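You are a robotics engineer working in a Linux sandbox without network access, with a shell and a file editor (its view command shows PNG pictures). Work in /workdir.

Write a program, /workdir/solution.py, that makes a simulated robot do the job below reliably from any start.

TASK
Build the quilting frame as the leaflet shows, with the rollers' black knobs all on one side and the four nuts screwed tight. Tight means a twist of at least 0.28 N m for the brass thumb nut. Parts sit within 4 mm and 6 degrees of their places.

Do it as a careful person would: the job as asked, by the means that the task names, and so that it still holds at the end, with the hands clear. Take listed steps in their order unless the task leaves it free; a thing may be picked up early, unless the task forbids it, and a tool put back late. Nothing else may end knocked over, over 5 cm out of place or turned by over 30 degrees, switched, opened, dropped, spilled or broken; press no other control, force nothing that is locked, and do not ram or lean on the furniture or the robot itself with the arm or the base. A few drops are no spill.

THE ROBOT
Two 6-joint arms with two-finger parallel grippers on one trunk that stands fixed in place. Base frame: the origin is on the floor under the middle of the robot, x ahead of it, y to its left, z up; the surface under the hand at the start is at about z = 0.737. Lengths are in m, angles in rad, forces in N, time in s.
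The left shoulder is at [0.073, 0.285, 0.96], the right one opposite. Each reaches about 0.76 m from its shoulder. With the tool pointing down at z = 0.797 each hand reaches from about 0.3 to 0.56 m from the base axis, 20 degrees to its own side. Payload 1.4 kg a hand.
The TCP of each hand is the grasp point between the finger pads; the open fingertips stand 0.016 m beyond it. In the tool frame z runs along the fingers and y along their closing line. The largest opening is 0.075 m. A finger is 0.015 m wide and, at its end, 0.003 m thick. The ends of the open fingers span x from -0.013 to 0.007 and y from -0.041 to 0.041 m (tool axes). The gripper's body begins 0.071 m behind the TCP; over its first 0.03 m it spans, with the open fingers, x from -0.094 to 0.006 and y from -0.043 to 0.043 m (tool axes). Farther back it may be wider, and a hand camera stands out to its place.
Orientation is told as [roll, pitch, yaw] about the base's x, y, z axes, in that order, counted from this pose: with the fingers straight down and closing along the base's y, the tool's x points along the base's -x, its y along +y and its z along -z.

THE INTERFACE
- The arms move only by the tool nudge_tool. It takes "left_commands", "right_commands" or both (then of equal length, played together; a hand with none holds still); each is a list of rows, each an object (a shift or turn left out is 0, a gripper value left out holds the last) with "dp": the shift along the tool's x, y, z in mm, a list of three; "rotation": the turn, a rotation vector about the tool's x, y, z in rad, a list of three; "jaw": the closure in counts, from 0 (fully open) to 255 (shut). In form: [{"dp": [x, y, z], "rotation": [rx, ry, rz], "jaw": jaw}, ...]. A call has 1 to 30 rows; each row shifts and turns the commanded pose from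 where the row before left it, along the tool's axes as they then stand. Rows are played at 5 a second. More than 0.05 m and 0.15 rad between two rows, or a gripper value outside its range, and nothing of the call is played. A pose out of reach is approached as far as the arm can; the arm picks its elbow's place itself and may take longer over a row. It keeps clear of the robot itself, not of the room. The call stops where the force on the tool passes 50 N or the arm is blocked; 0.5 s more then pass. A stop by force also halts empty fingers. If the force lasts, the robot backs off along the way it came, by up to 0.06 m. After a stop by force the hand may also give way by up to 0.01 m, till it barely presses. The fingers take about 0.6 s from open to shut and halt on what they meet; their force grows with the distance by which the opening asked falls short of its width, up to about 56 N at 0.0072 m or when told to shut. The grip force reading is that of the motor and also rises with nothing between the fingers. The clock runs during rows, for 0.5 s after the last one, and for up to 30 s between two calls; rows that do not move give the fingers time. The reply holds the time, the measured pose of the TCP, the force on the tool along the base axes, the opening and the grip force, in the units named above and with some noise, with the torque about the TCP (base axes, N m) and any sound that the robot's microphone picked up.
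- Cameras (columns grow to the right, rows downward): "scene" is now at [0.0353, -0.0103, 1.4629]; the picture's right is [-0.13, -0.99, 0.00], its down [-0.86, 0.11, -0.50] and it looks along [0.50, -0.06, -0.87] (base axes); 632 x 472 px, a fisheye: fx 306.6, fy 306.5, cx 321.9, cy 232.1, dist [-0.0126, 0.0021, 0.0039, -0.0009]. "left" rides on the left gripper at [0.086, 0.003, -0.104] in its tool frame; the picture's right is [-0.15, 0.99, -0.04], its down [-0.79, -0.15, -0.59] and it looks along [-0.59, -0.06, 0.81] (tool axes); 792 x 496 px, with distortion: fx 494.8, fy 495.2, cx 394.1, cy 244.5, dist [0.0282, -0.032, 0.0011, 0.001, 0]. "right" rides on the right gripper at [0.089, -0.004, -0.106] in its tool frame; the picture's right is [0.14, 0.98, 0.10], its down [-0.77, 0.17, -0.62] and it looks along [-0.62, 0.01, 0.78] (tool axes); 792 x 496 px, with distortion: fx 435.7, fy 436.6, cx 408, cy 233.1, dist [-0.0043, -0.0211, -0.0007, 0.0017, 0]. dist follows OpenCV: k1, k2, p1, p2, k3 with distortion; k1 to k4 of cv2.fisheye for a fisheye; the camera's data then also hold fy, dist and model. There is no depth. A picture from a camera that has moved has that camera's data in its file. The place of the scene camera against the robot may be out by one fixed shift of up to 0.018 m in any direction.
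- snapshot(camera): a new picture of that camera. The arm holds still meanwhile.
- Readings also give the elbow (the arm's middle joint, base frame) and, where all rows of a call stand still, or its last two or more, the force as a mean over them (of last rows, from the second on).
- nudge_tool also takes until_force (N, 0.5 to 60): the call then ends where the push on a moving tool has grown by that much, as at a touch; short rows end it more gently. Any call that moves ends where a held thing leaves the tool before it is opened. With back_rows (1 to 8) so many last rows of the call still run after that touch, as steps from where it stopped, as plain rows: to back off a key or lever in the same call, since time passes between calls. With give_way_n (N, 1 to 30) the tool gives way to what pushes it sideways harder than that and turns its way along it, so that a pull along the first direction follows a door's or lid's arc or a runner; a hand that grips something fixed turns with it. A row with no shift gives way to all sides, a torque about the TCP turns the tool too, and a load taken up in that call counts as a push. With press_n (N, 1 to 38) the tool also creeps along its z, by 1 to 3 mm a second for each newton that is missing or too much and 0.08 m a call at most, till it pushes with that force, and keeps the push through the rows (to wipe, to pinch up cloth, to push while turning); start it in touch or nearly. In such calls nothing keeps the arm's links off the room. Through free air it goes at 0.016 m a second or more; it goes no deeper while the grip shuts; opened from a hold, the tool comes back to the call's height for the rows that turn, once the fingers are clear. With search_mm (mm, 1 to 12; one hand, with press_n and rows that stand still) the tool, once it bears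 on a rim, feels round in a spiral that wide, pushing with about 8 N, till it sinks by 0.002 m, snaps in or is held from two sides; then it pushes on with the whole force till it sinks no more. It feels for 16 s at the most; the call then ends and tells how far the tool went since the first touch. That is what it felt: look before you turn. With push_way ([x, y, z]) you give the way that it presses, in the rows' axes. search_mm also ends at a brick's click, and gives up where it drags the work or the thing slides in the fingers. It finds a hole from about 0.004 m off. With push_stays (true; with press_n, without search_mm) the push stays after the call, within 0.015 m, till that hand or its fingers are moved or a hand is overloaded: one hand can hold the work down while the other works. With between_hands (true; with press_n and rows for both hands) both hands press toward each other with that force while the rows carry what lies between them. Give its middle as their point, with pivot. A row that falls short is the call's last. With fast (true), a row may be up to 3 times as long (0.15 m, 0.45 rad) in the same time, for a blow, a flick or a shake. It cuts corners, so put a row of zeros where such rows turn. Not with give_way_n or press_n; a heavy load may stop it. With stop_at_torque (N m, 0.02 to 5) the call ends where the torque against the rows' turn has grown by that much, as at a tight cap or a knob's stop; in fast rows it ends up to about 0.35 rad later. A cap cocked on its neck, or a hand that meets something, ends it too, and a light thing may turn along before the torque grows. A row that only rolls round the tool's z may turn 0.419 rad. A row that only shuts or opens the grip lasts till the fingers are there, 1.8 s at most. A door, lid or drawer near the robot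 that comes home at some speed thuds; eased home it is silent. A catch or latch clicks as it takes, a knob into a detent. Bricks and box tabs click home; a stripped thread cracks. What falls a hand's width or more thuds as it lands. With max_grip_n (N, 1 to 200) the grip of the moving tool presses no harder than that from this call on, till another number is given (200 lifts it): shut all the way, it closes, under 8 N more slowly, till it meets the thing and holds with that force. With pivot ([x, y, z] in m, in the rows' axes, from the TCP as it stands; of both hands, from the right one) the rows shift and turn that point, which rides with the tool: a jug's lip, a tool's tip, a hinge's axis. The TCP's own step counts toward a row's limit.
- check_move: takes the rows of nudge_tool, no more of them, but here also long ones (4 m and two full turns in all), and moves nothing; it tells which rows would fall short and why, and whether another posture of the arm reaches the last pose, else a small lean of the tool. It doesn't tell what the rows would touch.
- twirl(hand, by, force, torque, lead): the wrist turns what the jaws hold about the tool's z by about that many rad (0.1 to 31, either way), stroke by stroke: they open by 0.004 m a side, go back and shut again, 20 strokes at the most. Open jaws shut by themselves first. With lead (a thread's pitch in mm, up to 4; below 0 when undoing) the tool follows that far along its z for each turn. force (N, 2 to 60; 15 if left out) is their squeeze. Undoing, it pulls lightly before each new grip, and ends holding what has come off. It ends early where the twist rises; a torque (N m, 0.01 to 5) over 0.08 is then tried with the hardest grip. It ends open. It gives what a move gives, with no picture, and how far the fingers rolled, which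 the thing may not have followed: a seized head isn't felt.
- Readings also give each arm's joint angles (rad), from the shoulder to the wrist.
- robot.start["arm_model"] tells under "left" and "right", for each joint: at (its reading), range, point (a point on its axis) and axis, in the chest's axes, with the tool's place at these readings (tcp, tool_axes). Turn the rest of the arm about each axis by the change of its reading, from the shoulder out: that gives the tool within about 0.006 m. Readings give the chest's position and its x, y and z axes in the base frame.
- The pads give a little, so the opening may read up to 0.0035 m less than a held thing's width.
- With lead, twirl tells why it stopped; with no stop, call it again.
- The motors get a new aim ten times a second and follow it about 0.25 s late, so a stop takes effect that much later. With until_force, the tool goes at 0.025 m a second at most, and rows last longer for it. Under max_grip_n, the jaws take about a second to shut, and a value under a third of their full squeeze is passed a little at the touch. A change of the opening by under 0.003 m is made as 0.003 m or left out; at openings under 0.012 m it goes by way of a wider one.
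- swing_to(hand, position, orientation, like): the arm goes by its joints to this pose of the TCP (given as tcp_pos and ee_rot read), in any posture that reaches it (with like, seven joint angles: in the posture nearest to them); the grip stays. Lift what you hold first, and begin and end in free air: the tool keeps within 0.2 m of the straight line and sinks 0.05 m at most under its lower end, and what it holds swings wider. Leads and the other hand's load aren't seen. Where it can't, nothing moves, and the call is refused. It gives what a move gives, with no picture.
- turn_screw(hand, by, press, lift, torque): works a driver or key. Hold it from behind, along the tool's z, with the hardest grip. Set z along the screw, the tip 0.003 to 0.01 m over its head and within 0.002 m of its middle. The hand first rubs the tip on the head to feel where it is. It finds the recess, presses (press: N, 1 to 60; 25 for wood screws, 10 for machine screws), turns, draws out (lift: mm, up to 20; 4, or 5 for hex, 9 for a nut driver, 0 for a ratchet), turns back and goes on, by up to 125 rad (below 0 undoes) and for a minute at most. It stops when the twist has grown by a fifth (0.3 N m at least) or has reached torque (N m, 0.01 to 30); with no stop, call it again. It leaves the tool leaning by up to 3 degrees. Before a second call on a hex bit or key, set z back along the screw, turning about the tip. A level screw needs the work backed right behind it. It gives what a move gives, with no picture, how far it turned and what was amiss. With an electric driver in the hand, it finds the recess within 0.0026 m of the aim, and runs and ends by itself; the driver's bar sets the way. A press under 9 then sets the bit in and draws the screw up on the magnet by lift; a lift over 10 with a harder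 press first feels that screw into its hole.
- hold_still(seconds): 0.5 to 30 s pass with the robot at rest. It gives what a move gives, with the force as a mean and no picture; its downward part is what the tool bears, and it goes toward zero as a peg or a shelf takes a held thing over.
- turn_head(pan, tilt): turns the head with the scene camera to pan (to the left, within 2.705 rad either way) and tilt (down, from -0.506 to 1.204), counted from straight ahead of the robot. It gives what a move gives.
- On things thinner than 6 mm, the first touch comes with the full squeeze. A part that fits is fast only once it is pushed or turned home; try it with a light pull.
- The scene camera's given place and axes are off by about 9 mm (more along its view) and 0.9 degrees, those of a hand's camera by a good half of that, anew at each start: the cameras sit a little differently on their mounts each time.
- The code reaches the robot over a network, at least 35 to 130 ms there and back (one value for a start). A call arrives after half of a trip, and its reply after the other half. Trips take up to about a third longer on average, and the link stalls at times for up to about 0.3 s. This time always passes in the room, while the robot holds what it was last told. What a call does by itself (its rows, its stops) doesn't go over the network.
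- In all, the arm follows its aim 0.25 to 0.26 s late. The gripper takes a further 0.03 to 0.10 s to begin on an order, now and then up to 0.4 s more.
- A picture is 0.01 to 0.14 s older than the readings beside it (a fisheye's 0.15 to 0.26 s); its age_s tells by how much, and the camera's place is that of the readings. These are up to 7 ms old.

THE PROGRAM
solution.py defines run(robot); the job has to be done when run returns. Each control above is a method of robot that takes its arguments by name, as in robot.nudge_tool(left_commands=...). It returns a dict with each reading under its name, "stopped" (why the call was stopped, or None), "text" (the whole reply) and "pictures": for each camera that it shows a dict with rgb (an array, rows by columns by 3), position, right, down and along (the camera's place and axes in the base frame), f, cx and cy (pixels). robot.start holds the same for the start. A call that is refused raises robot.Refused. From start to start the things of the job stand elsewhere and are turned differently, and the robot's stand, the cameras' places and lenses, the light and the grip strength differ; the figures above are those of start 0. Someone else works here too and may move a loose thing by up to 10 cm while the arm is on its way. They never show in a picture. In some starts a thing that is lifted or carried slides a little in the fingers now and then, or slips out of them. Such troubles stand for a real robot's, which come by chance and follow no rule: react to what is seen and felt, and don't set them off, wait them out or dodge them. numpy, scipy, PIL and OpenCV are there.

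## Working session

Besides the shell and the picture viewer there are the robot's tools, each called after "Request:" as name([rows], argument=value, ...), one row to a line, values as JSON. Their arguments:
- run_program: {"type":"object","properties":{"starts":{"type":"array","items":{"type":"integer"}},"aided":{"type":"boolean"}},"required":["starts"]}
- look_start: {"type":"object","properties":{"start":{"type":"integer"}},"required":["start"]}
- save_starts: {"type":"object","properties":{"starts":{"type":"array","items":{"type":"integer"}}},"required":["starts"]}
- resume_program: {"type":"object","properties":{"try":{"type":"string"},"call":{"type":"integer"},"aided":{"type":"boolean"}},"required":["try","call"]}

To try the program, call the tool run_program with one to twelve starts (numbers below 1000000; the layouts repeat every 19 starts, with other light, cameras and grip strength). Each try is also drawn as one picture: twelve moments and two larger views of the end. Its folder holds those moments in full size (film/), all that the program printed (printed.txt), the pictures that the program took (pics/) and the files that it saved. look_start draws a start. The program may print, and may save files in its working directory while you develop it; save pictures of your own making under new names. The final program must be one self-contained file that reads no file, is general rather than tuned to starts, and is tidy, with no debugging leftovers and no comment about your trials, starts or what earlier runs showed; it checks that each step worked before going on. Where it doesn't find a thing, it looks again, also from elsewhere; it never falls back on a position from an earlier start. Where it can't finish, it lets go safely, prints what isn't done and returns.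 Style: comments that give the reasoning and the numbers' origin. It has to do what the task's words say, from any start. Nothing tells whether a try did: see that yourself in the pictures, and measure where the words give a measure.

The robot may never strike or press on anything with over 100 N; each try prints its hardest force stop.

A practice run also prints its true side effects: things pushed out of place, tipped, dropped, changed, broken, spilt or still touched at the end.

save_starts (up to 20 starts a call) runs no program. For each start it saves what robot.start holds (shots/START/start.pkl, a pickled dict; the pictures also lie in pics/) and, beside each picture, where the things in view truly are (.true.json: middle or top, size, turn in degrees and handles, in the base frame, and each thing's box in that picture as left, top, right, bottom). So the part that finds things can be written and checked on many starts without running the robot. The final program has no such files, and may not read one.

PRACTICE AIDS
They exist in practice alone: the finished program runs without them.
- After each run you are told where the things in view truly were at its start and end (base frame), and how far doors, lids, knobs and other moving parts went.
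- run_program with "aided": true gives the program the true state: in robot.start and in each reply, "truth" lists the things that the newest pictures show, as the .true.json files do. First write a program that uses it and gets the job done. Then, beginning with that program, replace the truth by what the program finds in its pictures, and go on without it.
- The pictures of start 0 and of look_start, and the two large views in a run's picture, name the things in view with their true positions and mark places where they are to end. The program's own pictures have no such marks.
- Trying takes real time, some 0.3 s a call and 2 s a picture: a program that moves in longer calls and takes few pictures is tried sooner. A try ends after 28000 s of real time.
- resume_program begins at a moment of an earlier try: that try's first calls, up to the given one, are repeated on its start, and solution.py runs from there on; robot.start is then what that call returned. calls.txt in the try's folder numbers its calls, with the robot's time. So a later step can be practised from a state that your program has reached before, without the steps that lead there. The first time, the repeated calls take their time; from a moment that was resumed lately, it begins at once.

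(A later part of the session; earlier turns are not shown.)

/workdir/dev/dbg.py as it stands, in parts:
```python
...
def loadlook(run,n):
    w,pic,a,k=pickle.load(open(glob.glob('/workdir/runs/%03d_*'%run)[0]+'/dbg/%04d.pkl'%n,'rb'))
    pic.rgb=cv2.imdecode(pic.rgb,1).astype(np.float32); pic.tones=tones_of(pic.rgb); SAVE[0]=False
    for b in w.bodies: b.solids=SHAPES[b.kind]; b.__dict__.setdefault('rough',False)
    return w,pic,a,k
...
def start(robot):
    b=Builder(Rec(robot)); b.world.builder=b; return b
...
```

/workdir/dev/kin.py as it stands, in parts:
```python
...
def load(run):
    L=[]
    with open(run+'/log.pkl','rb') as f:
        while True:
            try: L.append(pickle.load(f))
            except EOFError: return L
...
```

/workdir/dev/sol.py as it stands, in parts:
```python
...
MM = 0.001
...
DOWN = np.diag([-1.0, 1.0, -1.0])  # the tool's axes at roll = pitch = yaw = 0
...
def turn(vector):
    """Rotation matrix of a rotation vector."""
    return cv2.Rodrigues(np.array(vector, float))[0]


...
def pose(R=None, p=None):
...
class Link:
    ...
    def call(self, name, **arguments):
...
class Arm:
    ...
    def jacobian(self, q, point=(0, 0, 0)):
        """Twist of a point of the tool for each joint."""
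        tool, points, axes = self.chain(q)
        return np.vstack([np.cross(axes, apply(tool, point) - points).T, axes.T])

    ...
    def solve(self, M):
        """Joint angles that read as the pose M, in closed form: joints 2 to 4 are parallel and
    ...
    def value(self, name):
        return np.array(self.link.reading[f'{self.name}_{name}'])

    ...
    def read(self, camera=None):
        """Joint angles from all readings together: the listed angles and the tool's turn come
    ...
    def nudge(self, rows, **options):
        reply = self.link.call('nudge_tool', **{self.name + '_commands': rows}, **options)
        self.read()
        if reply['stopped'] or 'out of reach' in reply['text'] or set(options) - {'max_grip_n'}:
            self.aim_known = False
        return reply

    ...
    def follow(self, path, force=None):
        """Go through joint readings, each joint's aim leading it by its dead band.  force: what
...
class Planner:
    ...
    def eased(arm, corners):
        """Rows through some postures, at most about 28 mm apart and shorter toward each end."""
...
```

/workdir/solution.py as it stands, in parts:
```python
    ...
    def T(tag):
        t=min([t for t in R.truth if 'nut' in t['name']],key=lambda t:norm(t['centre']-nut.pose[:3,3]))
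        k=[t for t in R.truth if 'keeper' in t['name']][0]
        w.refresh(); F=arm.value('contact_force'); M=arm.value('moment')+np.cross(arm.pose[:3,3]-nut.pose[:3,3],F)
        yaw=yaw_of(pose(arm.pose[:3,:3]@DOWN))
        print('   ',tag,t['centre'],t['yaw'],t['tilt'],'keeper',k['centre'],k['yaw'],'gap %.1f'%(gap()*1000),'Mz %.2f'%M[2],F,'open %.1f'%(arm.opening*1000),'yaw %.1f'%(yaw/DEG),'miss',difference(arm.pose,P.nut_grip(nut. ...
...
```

```bash
cd /workdir; sed 's/keeper \[[^]]*\] [-0-9.]*//' runs/016_start3/printed.txt | cut -c1-170 | head -60
```

```text
  look #492 left cam 0.8mm 0.33deg s=0.9572 f=0.86 (0.4s)  nut13:0.76/53[0.5 0.6 1.5][ 0.2  0.2 -0. ]
left 40.0 56.7736870901738 -83.22631290982619 0.00815412724977016
  look #495 left cam 5.3mm 0.36deg s=0.9581 f=0.84 (0.4s)  boa0:0.62/26 bas1:0.70/13[0.2 1.3 0. ][ 0.  0. -0.]
  look #497 left cam 1.5mm 0.07deg s=0.9581 f=0.84 (0.9s)  leg5:0.49/20 rai7:0.62/26
    back [0.583, 0.178, 0.895] 23.0 0  gap 8.5 Mz -0.18 [-15.1   9.8  -3.5] open 43.6 yaw 56.7 miss [ 1.8  1.1  0.5 -7.5 -1.3 -4.4]
  look #499 left cam 4.4mm 0.58deg s=0.9582 f=0.86 (0.4s)  rai7:0.56/17 rol8:0.38/9 kee11:0.65/36
    set [0.583, 0.178, 0.895] 23.0 0  gap 8.5 Mz -0.18 [-9.2  4.8 -2. ] open 43.6 yaw 57.3 miss [ 0.1 -0.3  0.3 -4.7 -2.7 -4. ]
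    shut [0.586, 0.177, 0.895] 23.0 2  gap 8.5 Mz -0.01 [ 5.5 -4.7  3. ] open 25.2 yaw 57.7 miss [  2.1  -1.    0.7  -8.1 -11.6 -11.8]
    turned 0 [0.582, 0.178, 0.894] -116.0 0  gap 8.5 Mz 0.21 [-14.9  -1.4  -0.2] open 25.2 yaw -82.1 miss [ 0.2  1.1 -1.  -0.3  9.6 -8. ]
  look #506 left cam 1.7mm 0.36deg s=0.9584 f=0.85 (0.9s)  leg5:0.59/16 rai7:0.64/27
    back [0.583, 0.178, 0.894] -116.0 0  gap 8.0 Mz -0.18 [-15.8   9.9  -4.2] open 42.1 yaw 56.7 miss [ 0.7  1.2  1.5 -5.8  0.6 -2.2]
  look #508 left cam 1.4mm 0.27deg s=0.9585 f=0.87 (0.4s)  leg2:0.56/6 rai7:0.46/19 rol8:0.17/11 kee11:0.57/37
    set [0.583, 0.178, 0.894] -116.0 0  gap 8.0 Mz 0.08 [ 4.9 -1.   1.7] open 42.1 yaw 56.3 miss [ 0.4  0.6 -0.9  9.9 -0.9  4. ]
    shut [0.584, 0.178, 0.894] -116.0 0  gap 8.0 Mz 0.03 [-0.4  1.9  0. ] open 25.2 yaw 56.2 miss [ 0.2  0.6 -1.3 11.9  0.2  5.7]
    turned 1 [0.583, 0.178, 0.894] 105.0 0  gap 8.0 Mz 0.25 [-17.7  -0.8  -0.5] open 25.2 yaw -82.8 miss [-0.5 -0.5 -3.1  7.6  2.6 -1.3]
  look #516 left cam 1.5mm 0.15deg s=0.9586 f=0.84 (0.9s)  leg5:0.53/20 rai7:0.64/27
    back [0.583, 0.178, 0.894] 105.0 0  gap 7.6 Mz -0.17 [-9.5  6.3 -1.6] open 42.1 yaw 56.9 miss [ 0.9  0.7 -1.  -1.9  3.6  1.6]
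  look #518 left cam 1.1mm 0.12deg s=0.9587 f=0.87 (0.4s)  leg2:0.45/7 rai7:0.45/21 rol8:0.15/12
    set [0.583, 0.178, 0.894] 105.0 0  gap 7.6 Mz -0.17 [-9.5  6.3 -1.6] open 42.1 yaw 57.0 miss [ 1.3  1.3 -0.1 -4.1  2.7 -0. ]
    shut [0.584, 0.179, 0.894] 106.0 0  gap 7.6 Mz -0.02 [11.2 -5.7  7.4] open 25.2 yaw 57.3 miss [ 1.6  2.2  4.4 10.  -6.9 -0.3]
    turned 2 [0.583, 0.178, 0.893] -34.0 0  gap 7.6 Mz 0.25 [-17.7  -0.6   0.3] open 25.2 yaw -82.5 miss [ 0.7 -1.   3.1 -3.1 -0.3 -0.1]
    back [0.583, 0.178, 0.893] -33.0 0  gap 7.1 Mz -0.19 [-14.4  10.1  -3.5] open 42.1 yaw 57.0 miss [ 1.   2.4  2.5 -7.  -1.1 -4. ]
  look #524 left cam 0.2mm 0.03deg s=0.9587 f=0.87 (0.4s)  rai7:0.51/17 rol8:0.18/11
    set [0.583, 0.178, 0.893] -33.0 0  gap 7.0 Mz -0.00 [-7.6  4.4 -3.2] open 42.1 yaw 57.4 miss [  1.2  -0.7   6.6 -16.   -5.  -10.6]
    shut [0.583, 0.178, 0.894] -33.0 0  gap 7.0 Mz -0.03 [-7.   3.6 -0.2] open 25.2 yaw 57.1 miss [ -0.6  -0.8   8.4 -17.    1.3  -6.8]
    turned 3 [0.584, 0.176, 0.893] -173.0 1  gap 7.0 Mz 0.25 [-16.5  -1.3  -0.6] open 25.2 yaw -82.7 miss [  2.3   1.2   7.6 -12.5  -4.8   2.7]
    back [0.583, 0.178, 0.893] -173.0 0  gap 6.5 Mz -0.17 [-16.1   9.3  -3.8] open 42.1 yaw 57.5 miss [ 1.   2.6  3.  -7.6 -4.7 -6.7]
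  look #533 left cam 0.4mm 0.02deg s=0.9587 f=0.87 (0.4s)  rai7:0.61/17 rol8:0.04/10
    set [0.582, 0.181, 0.893] -172.0 2  gap 6.5 Mz -0.09 [ 6.1 -1.5  4.2] open 42.1 yaw 59.4 miss [  7.6  -0.9  11.3 -21.2 -39.4 -37.6]
    shut [0.587, 0.178, 0.893] -172.0 2  gap 6.5 Mz -0.01 [ 6.2 -2.2  4.5] open 0.0 yaw 57.3 miss [-1.9  6.  10.2 11.9 -3.   3.3]
    turned 4 [0.584, 0.177, 0.893] -172.0 1  gap 6.5 Mz 0.21 [-17.6   0.5  -0.3] open 0.0 yaw -83.6 miss [  4.2   0.5  10.3  -8.8 -21.   16.9]
    back [0.583, 0.178, 0.893] -173.0 0  gap 6.1 Mz -0.21 [-15.8   8.5  -3.3] open 42.1 yaw 57.0 miss [ 1.8  1.   2.9 -8.2 -5.3 -7.5]
  look #542 left cam 0.4mm 0.03deg s=0.9587 f=0.87 (0.4s)  rai7:0.56/17 rol8:0.10/11
    set [0.583, 0.178, 0.893] -173.0 0  gap 6.3 Mz 0.16 [ 4.7 -2.3  3.7] open 42.1 yaw 57.4 miss [  3.1  -1.4   5.3 -19.2 -11.3 -16.5]
    shut [0.582, 0.179, 0.893] -173.0 1  gap 6.3 Mz 0.18 [ 7.3 -3.1  2.1] open 25.2 yaw 55.3 miss [-1.3  0.4 -2.5 -5.5 19.2 10.4]
    turned 5 [0.586, 0.179, 0.893] 48.0 1  gap 6.3 Mz 0.30 [-18.   -0.4   0.7] open 25.2 yaw -82.5 miss [ 4.   3.3 -4.4  6.   1.4 -0.5]
    back [0.583, 0.178, 0.892] 48.0 0  gap 5.9 Mz -0.21 [-16.3   9.9  -3.1] open 42.5 yaw 57.1 miss [ 0.6  1.8  0.8 -3.9  4.6  1.5]
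  look #551 left cam 0.2mm 0.06deg s=0.9588 f=0.85 (0.5s)  rai7:0.25/17 rol8:0.47/12
    set [0.583, 0.178, 0.892] 48.0 0  gap 6.1 Mz -0.07 [ 8.  -2.5  2.4] open 42.5 yaw 58.9 miss [  2.5  -1.6   4.6  -2.3 -18.9 -14.7]
    shut [0.583, 0.179, 0.892] 48.0 0  gap 6.1 Mz 0.04 [13.9 -7.1  4.8] open 24.8 yaw 58.4 miss [  0.9   0.9   2.8  19.5 -14.4  -1.8]
    turned 6 [0.583, 0.178, 0.892] -93.0 0  gap 6.1 Mz 0.25 [-18.5  -0.7  -0.2] open 24.8 yaw -83.0 miss [ 0.5 -0.5  0.1  1.3 -1.7  1.5]
    back [0.583, 0.178, 0.892] -93.0 0  gap 5.7 Mz -0.18 [-14.7   9.6  -3.5] open 42.1 yaw 56.8 miss [ 2.1  0.5  2.4 -4.2 -3.5 -4.4]
  look #560 left cam 0.6mm 0.05deg s=0.9587 f=0.87 (0.4s)  rai7:0.50/17 rol8:0.20/11
    set [0.583, 0.179, 0.892] -92.0 0  gap 5.5 Mz 0.13 [10.9 -6.5  4.2] open 42.1 yaw 58.8 miss [  7.8  -2.5  13.2  -3.7 -42.7 -32.9]
    shut [0.583, 0.178, 0.892] -91.0 0  gap 5.5 Mz 0.06 [ 3.2 -1.   2.9] open 0.0 yaw 59.2 miss [ 10.4  -0.4  19.   10.8 -59.6 -39.9]
    turned 7 [0.583, 0.176, 0.892] -91.0 1  gap 5.5 Mz 0.21 [-16.5  -1.   -1. ] open 0.0 yaw -85.0 miss [  8.8  -1.   11.2  -9.9 -39.8  33. ]
    back [0.584, 0.178, 0.892] -91.0 0  gap 5.0 Mz -0.17 [-13.3   8.4  -3.5] open 42.1 yaw 56.8 miss [ 1.4  1.  -0.2 -3.6  3.1  0.5]
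  look #569 left cam 0.5mm 0.03deg s=0.9588 f=0.87 (0.4s)  rai7:0.51/17 rol8:0.10/13
    set [0.584, 0.178, 0.892] -91.0 0  gap 5.4 Mz -0.17 [-13.3   8.4  -3.5] open 42.1 yaw 56.8 miss [ 1.1  1.  -0.8 -3.   2.7  0.5]
    shut [0.584, 0.178, 0.892] -91.0 0  gap 5.4 Mz -0.19 [-14.8   8.7   0. ] open 24.8 yaw 57.5 miss [ 1.1  0.9  2.4 -4.9 -0.4 -2.5]
    turned 8 [0.583, 0.177, 0.892] 129.0 1  gap 5.4 Mz 0.24 [-17.7  -1.3   1.1] open 24.8 yaw -82.3 miss [ 0.9 -0.4  1.5 -0.3  5.2 -4.4]
    back [0.583, 0.178, 0.892] 129.0 0  gap 5.0 Mz -0.16 [-14.    9.3  -2.8] open 41.8 yaw 57.5 miss [ 2.9  1.9  2.  -8.9 -3.4 -6.4]
  look #575 left cam 0.2mm 0.04deg s=0.9588 f=0.87 (0.4s)  rai7:0.56/17 rol8:0.07/11
    set [0.583, 0.178, 0.892] 129.0 0  gap 4.9 Mz 0.06 [ 3.4 -0.8  1.7] open 41.8 yaw 57.7 miss [  3.   -1.4   4.1  -6.  -12.8 -11.8]
    shut [0.586, 0.177, 0.892] 129.0 1  gap 4.9 Mz -0.09 [-14.    7.1   0.2] open 24.8 yaw 57.2 miss [ 2.  -0.4  6.2  0.4 -9.  -6.2]
    turned 9 [0.584, 0.177, 0.891] -9.0 1  gap 4.9 Mz 0.26 [-17.7  -0.9  -0.8] open 24.8 yaw -82.7 miss [ 1.4 -0.3  6.1 -2.2 -3.6  2.8]
    back [0.583, 0.178, 0.891] -9.0 0  gap 4.5 Mz -0.15 [-15.5   8.8  -4.1] open 41.8 yaw 57.6 miss [ 2.9  2.7  4.1 -3.2 -8.8 -7.7]
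  look #584 left cam 1.3mm 0.03deg s=0.9588 f=0.87 (0.4s)  rai7:0.49/16 rol8:0.02/11
    set [0.583, 0.178, 0.891] -9.0 0  gap 4.4 Mz 0.05 [-8.8  4.2 -2. ] open 41.8 yaw 56.8 miss [ -1.2  -0.2   0.4 -11.   11.6   3.1]
    shut [0.584, 0.178, 0.891] -9.0 0  gap 4.4 Mz 0.02 [-0.6  0.8  0.2] open 25.2 yaw 56.4 miss [  0.5  -1.2  -0.2 -10.7   9.5   1.7]
```

```bash
cd /workdir/dev && cat > jlog.py <<'EOF'
from dbg import *
def readlog(run):
    f=open(glob.glob('/workdir/runs/%03d_*'%run)[0]+'/log.pkl','rb'); L=[]
    while True:
        try: L.append(pickle.load(f))
        except EOFError: break
    return L
if __name__=='__main__':
    run,n0,a,b=map(int,sys.argv[1:5])
    L=readlog(run); w,pic,_,_=loadlook(run,a); arm=pic.arm; aim=arm.aim.copy(); q0=arm.q.copy(); a0=arm.aim_q
    print('band',arm.band*1000,'bias',arm.bias*1000,'q',arm.q.round(2).tolist(),arm.crook)
    for i in range(a+1,b):
        n,k,r=L[i-n0]
        rows=k.get(arm.name+'_commands',[])
        for row in rows: aim=aim@pose(turn(row.get('rotation',[0,0,0])),np.array(row.get('dp',[0,0,0]))*MM)
        if n=='swing_to': aim=pose(Rotation.from_euler('xyz',k['orientation']).as_matrix()@DOWN,k['position'])
        w.link.reading=r; arm.read(); aq=arm.solve(aim)
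        f=lambda v:' '.join('%5.0f'%(x*1000) for x in v)
        print(i,'%.1f'%r['t'],n[:5],'%2d'%len(rows),'J' if rows and 'jaw' in rows[0] else ' ','daim',f(aq-a0),' dq',f(arm.q-q0),' lead',f(aq-arm.q),r[arm.name+'_contact_force'])
        q0=arm.q.copy(); a0=aq
EOF
python3 jlog.py 16 492 497 570
```

```text
band [ 9.1 30.5 18.8 24.8 16.  17. ] bias [ 1.  -8.5  1.2 -4.1  0.7 -1.7] q [0.09, 1.07, 0.57, 1.3, 0.92, -1.3] 0.24043748228757875
498 963.3 nudge 25   daim   308   -19   -14    41  1401  2647  dq   294   -28    12   -10  1368  2607  lead     9    27   -23    32    20    25 [-15.1, 9.8, -3.5]Traceback (most recent call last):
  File "/workdir/dev/jlog.py", line 17, in <module>
    w.link.reading=r; arm.read(); aq=arm.solve(aim)
                      ~~~~~~~~^^
  File "/workdir/dev/sol.py", line 627, in read
    listed = self.value('joint angles')[JOINTS]
             ~~~~~~~~~~^^^^^^^^^^^^^^^^
  File "/workdir/dev/sol.py", line 618, in value
    return np.array(self.link.reading[f'{self.name}_{name}'])
                    ~~~~~~~~~~~~~~~~~^^^^^^^^^^^^^^^^^^^^^^^
KeyError: 'left_joint angles'
```

```bash
cd /workdir/dev && sed -i "s/        rows=k.get(arm.name/        if n=='snapshot': continue\n        rows=k.get(arm.name/" jlog.py && python3 jlog.py 16 492 497 570
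```

```text
band [ 9.1 30.5 18.8 24.8 16.  17. ] bias [ 1.  -8.5  1.2 -4.1  0.7 -1.7] q [0.09, 1.07, 0.57, 1.3, 0.92, -1.3] 0.24043748228757875
498 963.3 nudge 25   daim   308   -19   -14    41  1401  2647  dq   294   -28    12   -10  1368  2607  lead     9    27   -23    32    20    25 [-15.1, 9.8, -3.5]
500 965.0 nudge  2   daim    17   -24    56   -23    17   -15  dq    18     5    -1    19    14     8  lead     8    -2    35   -10    23     2 [3.3, -1.2, 1.2]
501 966.1 nudge  2   daim   -25    -3   -27   -26   -15    28  dq    -9    -4     3    -9     2    17  lead    -7    -1     5   -27     6    13 [-9.2, 4.8, -2.0]
502 968.2 nudge  1 J daim     0     0     0     0     0     0  dq     0     2    -2    -9    -0    -0  lead    -8    -4     7   -19     7    13 [5.5, -4.7, 3.0]
503 974.2 nudge 26   daim  -290    21     6    32 -1385 -2652  dq  -292    -6    21    -8 -1374 -2612  lead    -6    23    -8    22    -5   -27 [-14.9, -1.4, -0.2]
504 975.2 nudge  2   daim     7   -30     8   -23     6    28  dq     2    -2    -0     0    -1     0  lead    -1    -5    -0    -2     2     0 [0.8, -0.7, 0.1]
505 976.2 nudge  1 J daim     0     0     0     0     0     0  dq     0    -0    -0     0     0     0  lead    -1    -5    -0    -2     2     0 [3.2, -0.1, 0.1]
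507 982.9 nudge 24   daim   300    38   -42    44  1381  2616  dq   288     5   -20    13  1364  2591  lead    11    28   -22    29    20    25 [-15.8, 9.9, -4.2]
509 984.4 nudge  2   daim    -6   -23    12   -19   -57   -60  dq    -1     3   -18    10   -20   -19  lead     6     1     8    -0   -17   -15 [6.6, -3.1, 2.2]
510 985.6 nudge  2   daim    14    -5    34   -39    68    69  dq    10     3    22   -12    28    39  lead    10    -7    20   -28    23    15 [5.8, -2.5, 2.9]
511 986.6 nudge  2   daim     5     0   -13    16    15   -43  dq     2     0    -1     0    14   -12  lead    14    -7     8   -12    24   -16 [4.9, -1.0, 1.7]
512 988.7 nudge  1 J daim     0     0     0     0     0     0  dq     1    -1     2    -1     1    -1  lead    13    -6     6   -10    23   -15 [-0.4, 1.9, 0.0]
513 994.3 nudge 25   daim  -314    26    -6    27 -1416 -2613  dq  -297   -21    45   -33 -1381 -2601  lead    -4    41   -45    49   -12   -26 [-17.7, -0.8, -0.5]
514 995.3 nudge  2   daim     6   -47    44   -50    14    29  dq     3     6   -16    10    -0    -5  lead    -2   -12    15   -10     2     7 [7.2, 0.0, 1.7]
515 996.3 nudge  1 J daim     0     0     0     0     0     0  dq    -1     0    27    -8    -3     0  lead    -1   -12   -12    -2     5     7 [18.3, -0.6, 3.8]
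517 1002.9 nudge 24   daim   299    53   -77    70  1379  2623  dq   288    33  -100    61  1368  2614  lead    10     8    11     7    16    16 [-9.5, 6.3, -1.6]
519 1005.4 nudge  1 J daim     0     0     0     0     0     0  dq     3     4   -20    16    18     7  lead     6     5    32    -9    -2     9 [11.2, -5.7, 7.4]
520 1011.1 nudge 25   daim  -305    -8    32   -19 -1395 -2650  dq  -296   -39    81   -63 -1394 -2608  lead    -2    36   -18    35    -3   -33 [-17.7, -0.6, 0.3]
521 1012.1 nudge  2   daim     3   -45    20   -37     5    34  dq     1    -2    -1     3    -0    -5  lead     0    -7     3    -6     2     6 [-7.9, 0.3, -0.2]
522 1013.1 nudge  1 J daim     0     0     0     0     0     0  dq     0     0    -0    -0    -0     0  lead    -0    -7     3    -6     2     6 [-2.9, -1.1, -1.0]
523 1018.5 nudge 24   daim   301    48   -47    53  1391  2617  dq   289    12   -20    18  1374  2599  lead    12    29   -24    29    19    24 [-14.4, 10.1, -3.5]
525 1020.0 nudge  2   daim     4   -24    55   -67   -10   -13  dq     2    15    13    -2     1     7  lead    13    -9    19   -36     9     4 [4.8, -1.8, 1.6]
526 1021.0 nudge  2   daim    -8     1   -71    79   -36    -1  dq    -1    -6   -13     7   -11    -1  lead     6    -2   -40    37   -15     4 [-4.4, 2.2, -4.4]
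527 1022.0 nudge  2   daim    -3    -3     4    -4    10    -1  dq    -1    -4   -34    17    -1    -0  lead     5    -1    -2    16    -4     3 [-7.6, 4.4, -3.2]
528 1024.0 nudge  1 J daim     0     0     0     0     0     0  dq    -1    -1    -7    13    -3    -0  lead     6    -0     5     3    -1     3 [-7.0, 3.6, -0.2]
529 1029.7 nudge 25   daim  -303    17    47   -28 -1366 -2636  dq  -297    -5    32   -36 -1368 -2607  lead     0    22    20    11     2   -26 [-16.5, -1.3, -0.6]
530 1030.7 nudge  2   daim     2   -29   -20   -12     0    28  dq     0    14   -40    27     2    -7  lead     1   -21    39   -28     0     9 [8.2, 0.0, 0.5]
531 1031.7 nudge  1 J daim     0     0     0     0     0     0  dq     0    -0     0     0    -0     0  lead     1   -21    39   -28     0     9 [10.3, 0.1, 4.1]
532 1037.2 nudge 24   daim   308    37    -7    27  1404  2625  dq   298   -15    54   -28  1384  2616  lead    11    31   -22    28    20    18 [-16.1, 9.3, -3.8]
534 1038.8 nudge  2   daim    -6   -24    50   -20   -54   -10  dq    -1     8    11    13   -16     1  lead     6    -1    16    -5   -18     7 [7.5, -2.7, 3.0]
535 1039.9 nudge  2   daim    -3    -3   -54   -36    14   -35  dq    -1    -0   -62   -22     6   -15  lead     5    -3    24   -19   -11   -12 [12.4, -7.2, 6.3]
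536 1040.8 nudge  2   daim    -2    -1    37    65     8    45  dq     0    -2     9     9    10    18  lead     3    -2    52    37   -13    14 [6.1, -1.5, 4.2]
537 1043.9 nudge  1 J daim     0     0     0     0     0     0  dq     0   -12    23    35    19     2  lead     3    10    29     2   -32    12 [6.2, -2.2, 4.5]
538 1049.7 nudge 26   daim  -297    20     1   -28 -1365 -2653  dq  -294    -6    21   -54 -1399 -2616  lead     0    36     8    28     2   -26 [-17.6, 0.5, -0.3]
539 1050.7 nudge  2   daim     2   -41    -9   -28     0    27  dq     1     6    -5    14    -2    -6  lead     1   -11     4   -15     4     7 [-8.4, 0.1, -3.2]
540 1052.0 nudge  1 J daim     0     0     0     0     0     0  dq     1    -3    10    -9   -11     2  lead    -0    -8    -6    -6    15     5 [11.7, -0.3, 2.1]
541 1057.4 nudge 24   daim   307    47   -16    41  1397  2625  dq   296     6     2     0  1391  2603  lead    11    33   -25    35    20    27 [-15.8, 8.5, -3.3]
543 1059.0 nudge  2   daim    -6   -24    51   -22   -50   -53  dq    -1     6     9    17   -12    -8  lead     7     3    17    -4   -17   -18 [4.0, -2.1, 2.1]
544 1060.3 nudge  3   daim    -3    -4   -53   -35    13    52  dq    -1    -6   -27   -14    -1    22  lead     4     5    -8   -25    -3    13 [-11.4, 6.4, -2.8]
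545 1061.4 nudge  2   daim    -2    -5    45    16     3   -53  dq    -1     4    -3     3    -1   -17  lead     4    -4    40   -12     1   -24 [4.7, -2.3, 3.7]
546 1063.2 nudge  1 J daim     0     0     0     0     0     0  dq    -0     3    26    -3    -0   -13  lead     4    -6    13   -10     1   -11 [7.3, -3.1, 2.1]
547 1068.8 nudge 25   daim  -300    33   -17    28 -1369 -2600  dq  -296    13   -13   -11 -1352 -2586  lead    -0    14     9    30   -16   -24 [-18.0, -0.4, 0.7]
548 1069.9 nudge  2   daim     2   -17   -11   -28    19    28  dq     1    11   -25    18     0    -9  lead     1   -14    23   -16     2    12 [-18.4, -0.2, 0.3]
549 1070.9 nudge  1 J daim     0     0     0     0     0     0  dq     1    -0     0    -1    -1     1  lead     0   -14    22   -16     3    12 [-6.8, 0.2, -2.7]
550 1076.7 nudge 25   daim   308    23   -21    48  1384  2629  dq   297    -5    -9    25  1368  2623  lead    11    14    10     7    19    17 [-16.3, 9.9, -3.1]
552 1078.3 nudge  2   daim    -6   -12    -7    -6   -49   -49  dq    -1    11   -33    15   -10   -15  lead     6    -9    36   -14   -20   -18 [-0.3, 0.2, 0.7]
553 1079.3 nudge  2   daim    -3     2    -5     8     1    53  dq    -1    -1    22    -2    -5    17  lead     5    -6    10    -4   -14    19 [-12.3, 6.1, -3.3]
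554 1080.3 nudge  2   daim    17     0    -5     2    68    24  dq    11     5   -30     9    29    26  lead    11   -12    34   -12    25    17 [8.0, -2.5, 2.4]
555 1082.7 nudge  1 J daim     0     0     0     0     0     0  dq     2     3     7     7    20     5  lead     9   -14    28   -19     5    12 [13.9, -7.1, 4.8]
556 1088.7 nudge 26   daim  -314     0    54   -26 -1417 -2684  dq  -303   -51   104   -84 -1406 -2650  lead    -2    37   -23    39    -6   -22 [-18.5, -0.7, -0.2]
557 1089.7 nudge  2   daim     4   -43    23   -40     8    24  dq     2     6   -17    10     0    -0  lead    -0   -12    18   -11     2     2 [-0.5, -0.7, -0.1]
558 1090.7 nudge  1 J daim     0     0     0     0     0     0  dq     0     0    -1     1     0     0  lead    -0   -13    19   -11     2     2 [4.0, -0.8, 0.2]
559 1096.1 nudge 24   daim   303    47   -50    54  1390  2629  dq   292    12   -26    18  1373  2604  lead    11    22    -4    25    18    27 [-14.7, 9.6, -3.5]
561 1097.8 nudge  2   daim    -5   -19    37   -15   -44   -12  dq    -1    10    -3    23   -10    11  lead     7    -7    35   -12   -16     5 [6.3, -2.7, 1.9]
562 1098.7 nudge  2   daim    12    -0   -25   -28    61    29  dq     7    -2     3   -10    22    17  lead    12    -5     7   -30    23    17 [-10.8, 5.9, -3.0]
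563 1099.7 nudge  2   daim    -7    -1   -27    18   -14   -47  dq    -1     1   -52     0     5   -16  lead     6    -8    32   -12     4   -13 [10.9, -6.5, 4.2]
564 1102.9 nudge  1 J daim     0     0     0     0     0     0  dq     0    -4   -14     2    19    -5  lead     6    -3    46   -13   -15    -8 [3.2, -1.0, 2.9]
565 1108.6 nudge 25   daim  -308     7    57     0 -1401 -2625  dq  -303   -12    55   -34 -1418 -2615  lead     0    16    49    21     2   -18 [-16.5, -1.0, -1.0]
566 1109.7 nudge  2   daim     2   -23   -46   -22     0    21  dq     1     7   -38    17    -0    -4  lead     1   -13    41   -18     2     7 [-11.0, 0.3, -2.6]
567 1111.1 nudge  1 J daim     0     0     0     0     0     0  dq    -0    -1     0    -0     0    -1  lead     1   -13    41   -17     2     8 [0.3, 0.1, -0.5]
568 1116.5 nudge 24   daim   305    31    18    40  1397  2636  dq   296     6    51     6  1381  2620  lead    10    12     7    16    18    24 [-13.3, 8.4, -3.5]
```

```bash
cd /workdir/dev && cat > jlog2.py <<'EOF'
from jlog import *
run,n0,a,b=map(int,sys.argv[1:5])
L=readlog(run); w,pic,_,_=loadlook(run,a); arm=pic.arm; aim=arm.aim.copy(); q0=arm.q.copy(); a0=arm.aim_q
for i in range(a+1,b):
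    n,k,r=L[i-n0]
    if n=='snapshot': continue
    rows=k.get(arm.name+'_commands',[])
    for row in rows: aim=aim@pose(turn(row.get('rotation',[0,0,0])),np.array(row.get('dp',[0,0,0]))*MM)
    w.link.reading=r; arm.read(); aq=arm.solve(aim)
    J=arm.jacobian(arm.q); tau=-J.T@np.r_[arm.value('contact_force'),arm.value('moment')]
    f=lambda v:' '.join('%4.0f'%(x*1000) for x in v)
    print(i,'%2d'%len(rows),'J' if rows and 'jaw' in rows[0] else ' ','b%.2f'%(arm.q[2]-arm.crook),' dq',f((arm.q-q0).clip(-.99,.99)),' lead',f(aq-arm.q),' tau/K',f(tau/STIFFNESS),' cart',(J@(tau/STIFFNESS-(aq-arm.q)))[:3]*1000)
    q0=arm.q.copy(); a0=aq
EOF
python3 jlog2.py 16 492 497 550; python3 jlog2.py 15 239 417 449
```

```text
498 25   b0.35  dq  294  -28   12  -10  990  990  lead    9   27  -23   32   20   25  tau/K   39  -32  -51 -335  -39   68  cart [ 79.1 -58.8  48.3]
500  2   b0.35  dq   18    5   -1   19   14    8  lead    8   -2   35  -10   23    2  tau/K   -3   10   12   69    5   -9  cart [-12.9   9.2  -3.6]
501  2   b0.35  dq   -9   -4    3   -9    2   17  lead   -7   -1    5  -27    6   13  tau/K   15  -21  -33 -214  -11   56  cart [ 43.6 -34.1  26.4]
502  1 J b0.35  dq    0    2   -2   -9   -0   -0  lead   -8   -4    7  -19    7   13  tau/K  -22   22   25  127   23  -17  cart [-32.7  25.  -22.7]
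503 26   b0.37  dq -292   -6   21   -8 -990 -990  lead   -6   23   -8   22   -5  -27  tau/K  -30  -12  -36 -286   47  -64  cart [83.6 13.3 33.9]
504  2   b0.37  dq    2   -2   -0    0   -1    0  lead   -1   -5   -0   -2    2    0  tau/K   -3    0    1   10    6   -4  cart [-2.8  1.9 -4. ]
505  1 J b0.37  dq    0   -0   -0    0    0    0  lead   -1   -5   -0   -2    2    0  tau/K    5    3    8   61   -7    9  cart [-17.7  -2.8  -8.2]
507 24   b0.35  dq  288    5  -20   13  990  990  lead   11   28  -22   29   20   25  tau/K   38  -36  -55 -349  -30   68  cart [ 82.6 -57.7  52.7]
509  2   b0.33  dq   -1    3  -18   10  -20  -19  lead    6    1    8   -0  -17  -15  tau/K   -8   18   24  146   -9  -34  cart [-32.5  23.  -18.5]
510  2   b0.35  dq   10    3   22  -12   28   39  lead   10   -7   20  -28   23   15  tau/K   -8   20   22  109    1   -7  cart [-29.   19.1 -20.8]
511  2   b0.35  dq    2    0   -1    0   14  -12  lead   14   -7    8  -12   24  -16  tau/K    2   14   17   96   -6  -22  cart [-24.6  11.9 -19.3]
512  1 J b0.35  dq    1   -1    2   -1    1   -1  lead   13   -6    6  -10   23  -15  tau/K   12   -1   -3  -21  -13    2  cart [ 2.5 -6.7 -2.7]
513 25   b0.40  dq -297  -21   45  -33 -990 -990  lead   -4   41  -45   49  -12  -26  tau/K  -30  -15  -43 -331   43  -71  cart [96.4 13.  38.9]
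514  2   b0.38  dq    3    6  -16   10   -0   -5  lead   -2  -12   15  -10    2    7  tau/K   10   16   23  140   -5   27  cart [-40.   -3.5 -21.7]
515  1 J b0.41  dq   -1    0   27   -8   -3    0  lead   -1  -12  -12   -2    5    7  tau/K   23   36   56  346  -15   63  cart [-102.    -5.6  -54.3]
517 24   b0.31  dq  288   33 -100   61  990  990  lead   10    8   11    7   16   16  tau/K   24  -16  -29 -209  -24   45  cart [ 49.8 -35.8  28.5]
519  1 J b0.29  dq    3    4  -20   16   18    7  lead    6    5   32   -9   -2    9  tau/K  -20   52   50  240   -6  -35  cart [-54.3  37.6 -38.8]
520 25   b0.37  dq -296  -39   81  -63 -990 -990  lead   -2   36  -18   35   -3  -33  tau/K  -28   -9  -39 -330   44  -72  cart [95.5 12.4 40.3]
521  2   b0.37  dq    1   -2   -1    3   -0   -5  lead    0   -7    3   -6    2    6  tau/K  -10   -6  -18 -147   19  -27  cart [39.2  4.6  9.7]
522  1 J b0.37  dq    0    0   -0   -0   -0    0  lead   -0   -7    3   -6    2    6  tau/K  -12   -9  -10  -59   11  -12  cart [17.1  6.1  6.1]
523 24   b0.35  dq  289   12  -20   18  990  990  lead   12   29  -24   29   19   24  tau/K   41  -32  -50 -328  -40   69  cart [ 76.3 -58.3  47.5]
525  2   b0.36  dq    2   15   13   -2    1    7  lead   13   -9   19  -36    9    4  tau/K   -5   12   16   91    2  -10  cart [-25.4  19.9 -14.9]
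526  2   b0.35  dq   -1   -6  -13    7  -11   -1  lead    6   -2  -40   37  -15    4  tau/K    7  -29  -25  -93    5   14  cart [27.  -8.  15.7]
527  2   b0.31  dq   -1   -4  -34   17   -1   -0  lead    5   -1   -2   16   -4    3  tau/K   17  -23  -28 -162  -12   23  cart [ 40.7 -25.2  25.4]
528  1 J b0.31  dq   -1   -1   -7   13   -3   -0  lead    6   -0    5    3   -1    3  tau/K   12   -4  -16 -140  -27   24  cart [ 32.2 -21.1  11.6]
529 25   b0.34  dq -297   -5   32  -36 -990 -990  lead    0   22   20   11    2  -26  tau/K  -31  -12  -38 -305   47  -64  cart [90.2 15.9 43.3]
530  2   b0.30  dq    0   14  -40   27    2   -7  lead    1  -21   39  -28    0    9  tau/K   12    7   19  156  -13   28  cart [-42.1  -4.1 -15.5]
531  1 J b0.30  dq    0   -0    0    0   -0    0  lead    1  -21   39  -28    0    9  tau/K   15   31   36  202   -8   38  cart [-57.2  -3.8 -34.5]
532 24   b0.35  dq  298  -15   54  -28  990  990  lead   11   31  -22   28   20   18  tau/K   33  -34  -54 -350  -21   70  cart [ 83.6 -54.1  53.8]
534  2   b0.36  dq   -1    8   11   13  -16    1  lead    6   -1   16   -5  -18    7  tau/K   -5   23   28  151  -26  -22  cart [-36.   20.5 -21.1]
535  2   b0.30  dq   -1   -0  -62  -22    6  -15  lead    5   -3   24  -19  -11  -12  tau/K  -25   45   50  270   11  -50  cart [-61.5  47.  -45.2]
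536  2   b0.31  dq    0   -2    9    9   10   18  lead    3   -2   52   37  -13   14  tau/K   -1   30   28  129  -20  -16  cart [-17.2   8.5 -14.5]
537  1 J b0.34  dq    0  -12   23   35   19    2  lead    3   10   29    2  -32   12  tau/K   -5   32   31  139  -30  -25  cart [-29.5  17.  -16.5]
538 26   b0.36  dq -294   -6   21  -54 -990 -990  lead    0   36    8   28    2  -26  tau/K  -21  -10  -40 -327   27  -64  cart [96.2  6.9 51.5]
539  2   b0.35  dq    1    6   -5   14   -2   -6  lead    1  -11    4  -15    4    7  tau/K  -13  -25  -30 -168    8  -25  cart [44.8  3.8 23.1]
540  1 J b0.36  dq    1   -3   10   -9  -11    2  lead   -0   -8   -6   -6   15    5  tau/K   15   18   32  215  -10   39  cart [-62.3  -6.1 -31.7]
541 24   b0.36  dq  296    6    2    0  990  990  lead   11   33  -25   35   20   27  tau/K   28  -31  -52 -340  -15   70  cart [ 82.5 -49.9  52.4]
543  2   b0.37  dq   -1    6    9   17  -12   -8  lead    7    3   17   -4  -17  -18  tau/K   -6   17   18   94  -14  -25  cart [-20.   15.9 -10.2]
544  3   b0.35  dq   -1   -6  -27  -14   -1   22  lead    4    5   -8  -25   -3   13  tau/K   22  -26  -40 -263  -26   58  cart [ 54.  -37.1  34.3]
545  2   b0.34  dq   -1    4   -3    3   -1  -17  lead    4   -4   40  -12    1  -24  tau/K   -6   28   26  116  -13  -32  cart [-25.2  13.7 -18.4]
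546  1 J b0.37  dq   -0    3   26   -3   -0  -13  lead    4   -6   13  -10    1  -11  tau/K   -7   19   27  160   -6  -40  cart [-38.8  21.2 -23.4]
547 25   b0.36  dq -296   13  -13  -11 -990 -990  lead   -0   14    9   30  -16  -24  tau/K  -27   -7  -38 -331   41  -68  cart [99.3 14.6 34.2]
548  2   b0.33  dq    1   11  -25   18    0   -9  lead    1  -14   23  -16    2   12  tau/K  -28   -9  -39 -331   56  -55  cart [91.1 16.5 22.9]
549  1 J b0.33  dq    1   -0    0   -1   -1    1  lead    0  -14   22  -16    3   12  tau/K   -9  -22  -25 -134    1  -19  cart [38.7  1.6 22. ]
418  5   b1.54  dq    8   54   28  -77   -0    9  lead   10   15   29  -32  -21   15  tau/K    4   20   18   33  -22   11  cart [-11.7  -4.7  -0.8]
420  3   b1.57  dq   -2   20   23  -45   -2    1  lead    3   19   22  -25  -19   17  tau/K   -0   19    8  -21   -9    7  cart [ 4.7 -2.5  2.9]
421  2   b1.56  dq    1   11   -1   -4    2    0  lead    1   18   14  -32   -9   15  tau/K    3    7   -8  -70  -14   11  cart [18.9  5.2  9.6]
422  1 J b1.56  dq   -0    3    1   -9   -0    1  lead    2   14   13  -24   -9   15  tau/K   -2    4  -19 -120   -0    8  cart [37.9  4.2 13.3]
423  1 J b1.56  dq   -0   -0    0    0   -0    0  lead    2   14   13  -24   -8   14  tau/K   -1    1  -19 -108   -1    6  cart [35.5  4.1 14.4]
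424  6   b1.53  dq   -2  -47  -33   88    1   -2  lead    3  -46   -6   14   -1   -0  tau/K    4  -27  -17   -6  -16    1  cart [ 5.4  4.2 -4.2]
426 17   b0.68  dq  311  187 -852  687  134  551  lead   10   14   -4   13   19   19  tau/K    5  -25  -46 -255   -3   35  cart [65.5 38.8 35.8]
428  5   b0.75  dq    2   -4   69  -62    7    8  lead   11  -44   27  -33   19   14  tau/K    6   16   44  266   -9  -20  cart [-71.2 -38.1 -39.3]
430  2   b0.75  dq   -1    1    2  -11   -1   -1  lead    5  -25   14  -24    8    6  tau/K    3   18   36  198   -0  -21  cart [-54.  -30.6 -31.8]
431  2   b0.75  dq   -1   -1   -0   11   -1   -1  lead    4  -46   12   16    4    3  tau/K   -2    1   25  194    6  -23  cart [-41.3 -27.7 -29.6]
432  2   b0.75  dq   -1   -1   -0   -0   -0   -1  lead    3  -48   11    2    1    2  tau/K    4   10   39  263   -9  -27  cart [-65.3 -34.3 -40.4]
433  2   b0.75  dq   -0    0   -0    0    0    1  lead    2  -50   10   -4    0   -0  tau/K   -1  -14   -1   59    4   -9  cart [-11.7  -9.3 -15. ]
435  2   b0.73  dq   -1    1  -15   -0   -0   -1  lead    2  -25    2   -6    0    1  tau/K    1  -17  -16  -53    0    2  cart [13.7  7.   2.7]
436  2   b0.76  dq   -1   -1   22   -0    0    0  lead    2  -17   17   -7   -0   -0  tau/K   -3   22   39  201    4  -25  cart [-49.4 -31.5 -28.7]
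437  2   b0.75  dq   -0    1   -4    0    1   -0  lead    1  -16  -15   -8   -1    0  tau/K    4  -31  -37 -156   -9   15  cart [35.6 23.4 16.2]
438  2   b0.74  dq    0    0  -12   -1   -0   -0  lead    1  -15   -5   -7   -0    0  tau/K    3  -32  -39 -168   -7   17  cart [41.2 25.5 21.3]
440  2   b0.75  dq    0   -1    8    0   -0   -0  lead    1  -13   25   -7    0    1  tau/K   -3   19   32  173   11  -24  cart [-39.6 -26.9 -20.6]
441  5   b0.80  dq   -0   -1   51  -53    2    3  lead    2  -48   33  -34   17   14  tau/K   -4   20   52  299   14  -25  cart [-78.2 -46.9 -44.7]
442  5   b0.84  dq    0    1   43  -44    4   -2  lead    2  -46   37  -42   16    2  tau/K   -1   15   46  273   13  -31  cart [-72.7 -42.4 -38.4]
443  3   b0.87  dq    1  -12   23  -20   -1    1  lead    1  -32   32  -41   -0    1  tau/K   -4   35   59  277    8  -30  cart [-76.5 -47.8 -47. ]
445 30   b0.86  dq   -2    5   -3    3   -4    2  lead   -5   -6   44  -17  -14  -13  tau/K   -7   28   31   95   14  -17  cart [-20.4 -17.9 -14.8]
446  2   b0.86  dq    1   -1    0   -1    2    1  lead   -0  -12   13  -11   -3   -1  tau/K   -7    6    4   -6   15   -6  cart [ 2.8 -5.8 -6. ]
447  1 J b0.86  dq   -0    0   -0   -0    0    1  lead    0  -12   13  -11   -3   -2  tau/K   -4    9   15   69    7   -9  cart [-16.9 -13.8 -12. ]
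448  6   b0.73  dq   -1    2 -136  134    0   -2  lead    1   11   -6   18   -1    1  tau/K    2  -26  -49 -270   -3   27  cart [71.2 41.1 36.5]
```

```bash
cd /workdir/dev && cat > ../solution.py <<'EOF'
import sys; sys.path.insert(0,'/workdir/dev')
from dbg import *
def run(robot):
    b=start(robot); w=b.world; R=w.link.robot; P=b.planner; arm=w.arms[0]
    q0=[arm.q]
    def T(tag):
        arm.read(); f=lambda v:' '.join('%4.0f'%(x*1000) for x in v)
        print(tag,'dq',f((arm.q-q0[0]).clip(-.99,.99)),'lead',f(arm.aim_q-arm.q),arm.value('contact_force'),arm.value('moment').tolist()); q0[0]=arm.q.copy()
    for q in ([.09,.9,.58,1.3,.92,-1.3],[.09,.6,1.1,1.3,1.5,0]):
        arm.follow(P.eased(arm,[arm.q,np.array(q)])); T('moved')
        for i in range(5): w.link.call('hold_still',seconds=.5); T('hold ')
        for i in range(5): arm.nudge([{'dp':[0,0,0]}]); T('zero ')
        arm.follow([arm.q]); T('relax')
        for i in range(5): w.link.call('hold_still',seconds=.5); T('hold ')
        for i in range(8): arm.nudge([{'dp':[0,0,0]}]); T('zero ')
        for i in range(4): arm.nudge([{'dp':[0,0,0]}]*5); T('zero5')
        for i in range(4): arm.nudge([{'jaw':100+40*(i%2)}]); T('jaw  ')
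        for i in range(4): w.arms[1].nudge([{'dp':[0,0,0]}]); T('other')
EOF
```

```text
(no output)
```

Request:
run_program(starts=[3])

```text
start 3: the program ran to its end; ended at 83 s after 74 calls; force stops 0; side effects: none; picture: runs/017_start3/film.png
truly, at the start (base frame, m): frame leg middle [0.354, -0.316, 0.827], turned 87.0 degrees; frame leg middle [0.421, -0.319, 0.827], turned 87.0 degrees; frame leg middle [0.488, -0.322, 0.827], turned 87.0 degrees; frame leg middle [0.555, -0.325, 0.827], turned -91.0 degrees; notched rail middle [0.489, 0.268, 0.77], turned 178.0 degrees; notched rail middle [0.476, -0.129, 0.77], turned -6.0 degrees; quilt roller middle [0.489, 0.436, 0.776], turned -3.0 degrees; quilt roller middle [0.487, 0.379, 0.776], turned -3.0 degrees; quilt roller middle [0.484, 0.321, 0.776], turned -3.0 degrees; keeper bar middle [0.412, -0.18, 0.765], turned 170.0 degrees; keeper bar middle [0.408, -0.247, 0.765], turned -167.0 degrees; brass thumb nut middle [0.366, 0.174, 0.765], turned -20.0 degrees; brass thumb nut middle [0.339, 0.086, 0.765], turned -105.0 degrees; brass thumb nut middle [0.334, 0.03, 0.765], turned 4.0 degrees; brass thumb nut middle [0.349, -0.056, 0.765], turned -39.0 degrees; project board middle [0.472, 0.057, 0.765], turned -93.0 degrees
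truly, at the end (base frame, m): frame leg middle [0.354, -0.316, 0.827], turned 87.0 degrees; frame leg middle [0.421, -0.319, 0.827], turned 87.0 degrees; frame leg middle [0.488, -0.322, 0.827], turned 87.0 degrees; frame leg middle [0.555, -0.325, 0.827], turned -91.0 degrees; notched rail middle [0.489, 0.268, 0.77], turned 178.0 degrees; notched rail middle [0.476, -0.129, 0.77], turned -6.0 degrees; quilt roller middle [0.489, 0.436, 0.776], turned -3.0 degrees; quilt roller middle [0.487, 0.379, 0.776], turned -3.0 degrees; quilt roller middle [0.484, 0.321, 0.776], turned -3.0 degrees; keeper bar middle [0.412, -0.18, 0.765], turned 170.0 degrees; keeper bar middle [0.408, -0.247, 0.765], turned -167.0 degrees; brass thumb nut middle [0.366, 0.174, 0.765], turned -20.0 degrees; brass thumb nut middle [0.339, 0.086, 0.765], turned -105.0 degrees; brass thumb nut middle [0.334, 0.03, 0.765], turned 4.0 degrees; brass thumb nut middle [0.349, -0.056, 0.765], turned -39.0 degrees; frame base middle [0.505, 0.056, 0.768], turned -93.0 degrees
    2    1 [-1.6 -0.5 -0.7] [-0.04, 0.01, 0.0]
hold  dq    0    0    0    0    0    0 lead   -2   -3   -2    1    2    1 [-1.4 -0.2 -0.4] [-0.01, -0.07, -0.02]
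hold  dq    0    0    0    0    0    0 lead   -2   -3   -2    1    2    1 [-1.1  0.3 -1. ] [-0.01, -0.03, -0.01]
zero  dq    0    0    0    0    0    0 lead   -2   -3   -2    1    2    1 [-1.1 -0.3 -1.6] [0.0, 0.01, 0.0]
zero  dq    0    0    0    0    0    0 lead   -2   -3   -2    1    2    1 [-1.6 -0.6 -0.7] [0.01, -0.02, 0.0]
zero  dq    0    0    0    0    0    0 lead   -2   -3   -2    1    2    1 [-1.4 -0.7 -0.9] [-0.01, -0.07, 0.03]
zero  dq    0    0    0    0    0    0 lead   -2   -3   -2    1    2    1 [-0.2 -0.2 -1.5] [-0.01, -0.02, 0.02]
zero  dq    0    0    0    0    0    0 lead   -2   -3   -2    1    2    1 [-1.3 -0.2 -0.4] [-0.04, -0.07, 0.02]
zero  dq    0    0    0    0    0    0 lead   -2   -3   -2    1    2    1 [-1.4 -0.4 -0.3] [0.01, -0.02, -0.01]
zero  dq    0    0    0    0    0    0 lead   -2   -3   -2    1    2    1 [-1.6  0.7 -1.9] [-0.03, -0.04, -0.03]
zero  dq    0    0    0    0    0    0 lead   -2   -3   -2    1    2    1 [-1.2 -0.1 -1. ] [-0.04, -0.02, 0.06]
zero5 dq    0    0    0    0    0    0 lead   -2   -3   -2    1    2    1 [-1.5  0.6 -0.6] [-0.02, -0.01, -0.03]
zero5 dq    0    0    0    0    0    0 lead   -2   -3   -2    1    2    1 [-1.5 -0.2 -1.4] [-0.04, -0.04, -0.05]
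zero5 dq    0    0    0    0    0    0 lead   -2   -3   -2    1    2    1 [-1.6 -1.1 -0.6] [-0.03, -0.06, -0.02]
zero5 dq    0    0    0    0    0    0 lead   -2   -3   -2    1    2    1 [-1.6 -0.3 -1.2] [-0.03, 0.0, 0.0]
jaw   dq   -0   -0   -0   -0   -0   -1 lead   -2   -3   -2    1    3    2 [ 6.8 -0.7  3.2] [-0.01, 0.06, 0.02]
jaw   dq   -0    0    0    0    0    1 lead   -2   -3   -2    1    2    1 [-1.9 -0.3 -1.9] [-0.01, -0.02, -0.03]
jaw   dq   -0   -0   -0   -0   -0   -1 lead   -2   -3   -2    1    3    2 [7.2 0.  1.8] [-0.04, 0.03, 0.02]
jaw   dq    0    0    0    1    0    1 lead   -2   -4   -2    1    2    1 [-1.5 -0.8 -1.4] [0.01, -0.03, -0.01]
other dq    0    0    0    0    0    0 lead   -2   -4   -2    1    2    1 [-2.  -0.8 -1.5] [0.0, 0.0, -0.01]
other dq    0    0    0    0    0    0 lead   -2   -4   -2    1    2    1 [-2.3  0.  -0.4] [-0.04, -0.06, -0.04]
other dq    0    0    0    0    0    0 lead   -2   -4   -2    1    2    1 [-2.7 -0.4 -1.2] [-0.01, -0.06, -0.04]
other dq    0    0    0    0    0    0 lead   -2   -4   -2    1    2    1 [-1.5 -0.3 -0.7] [0.0, -0.03, 0.0]
```

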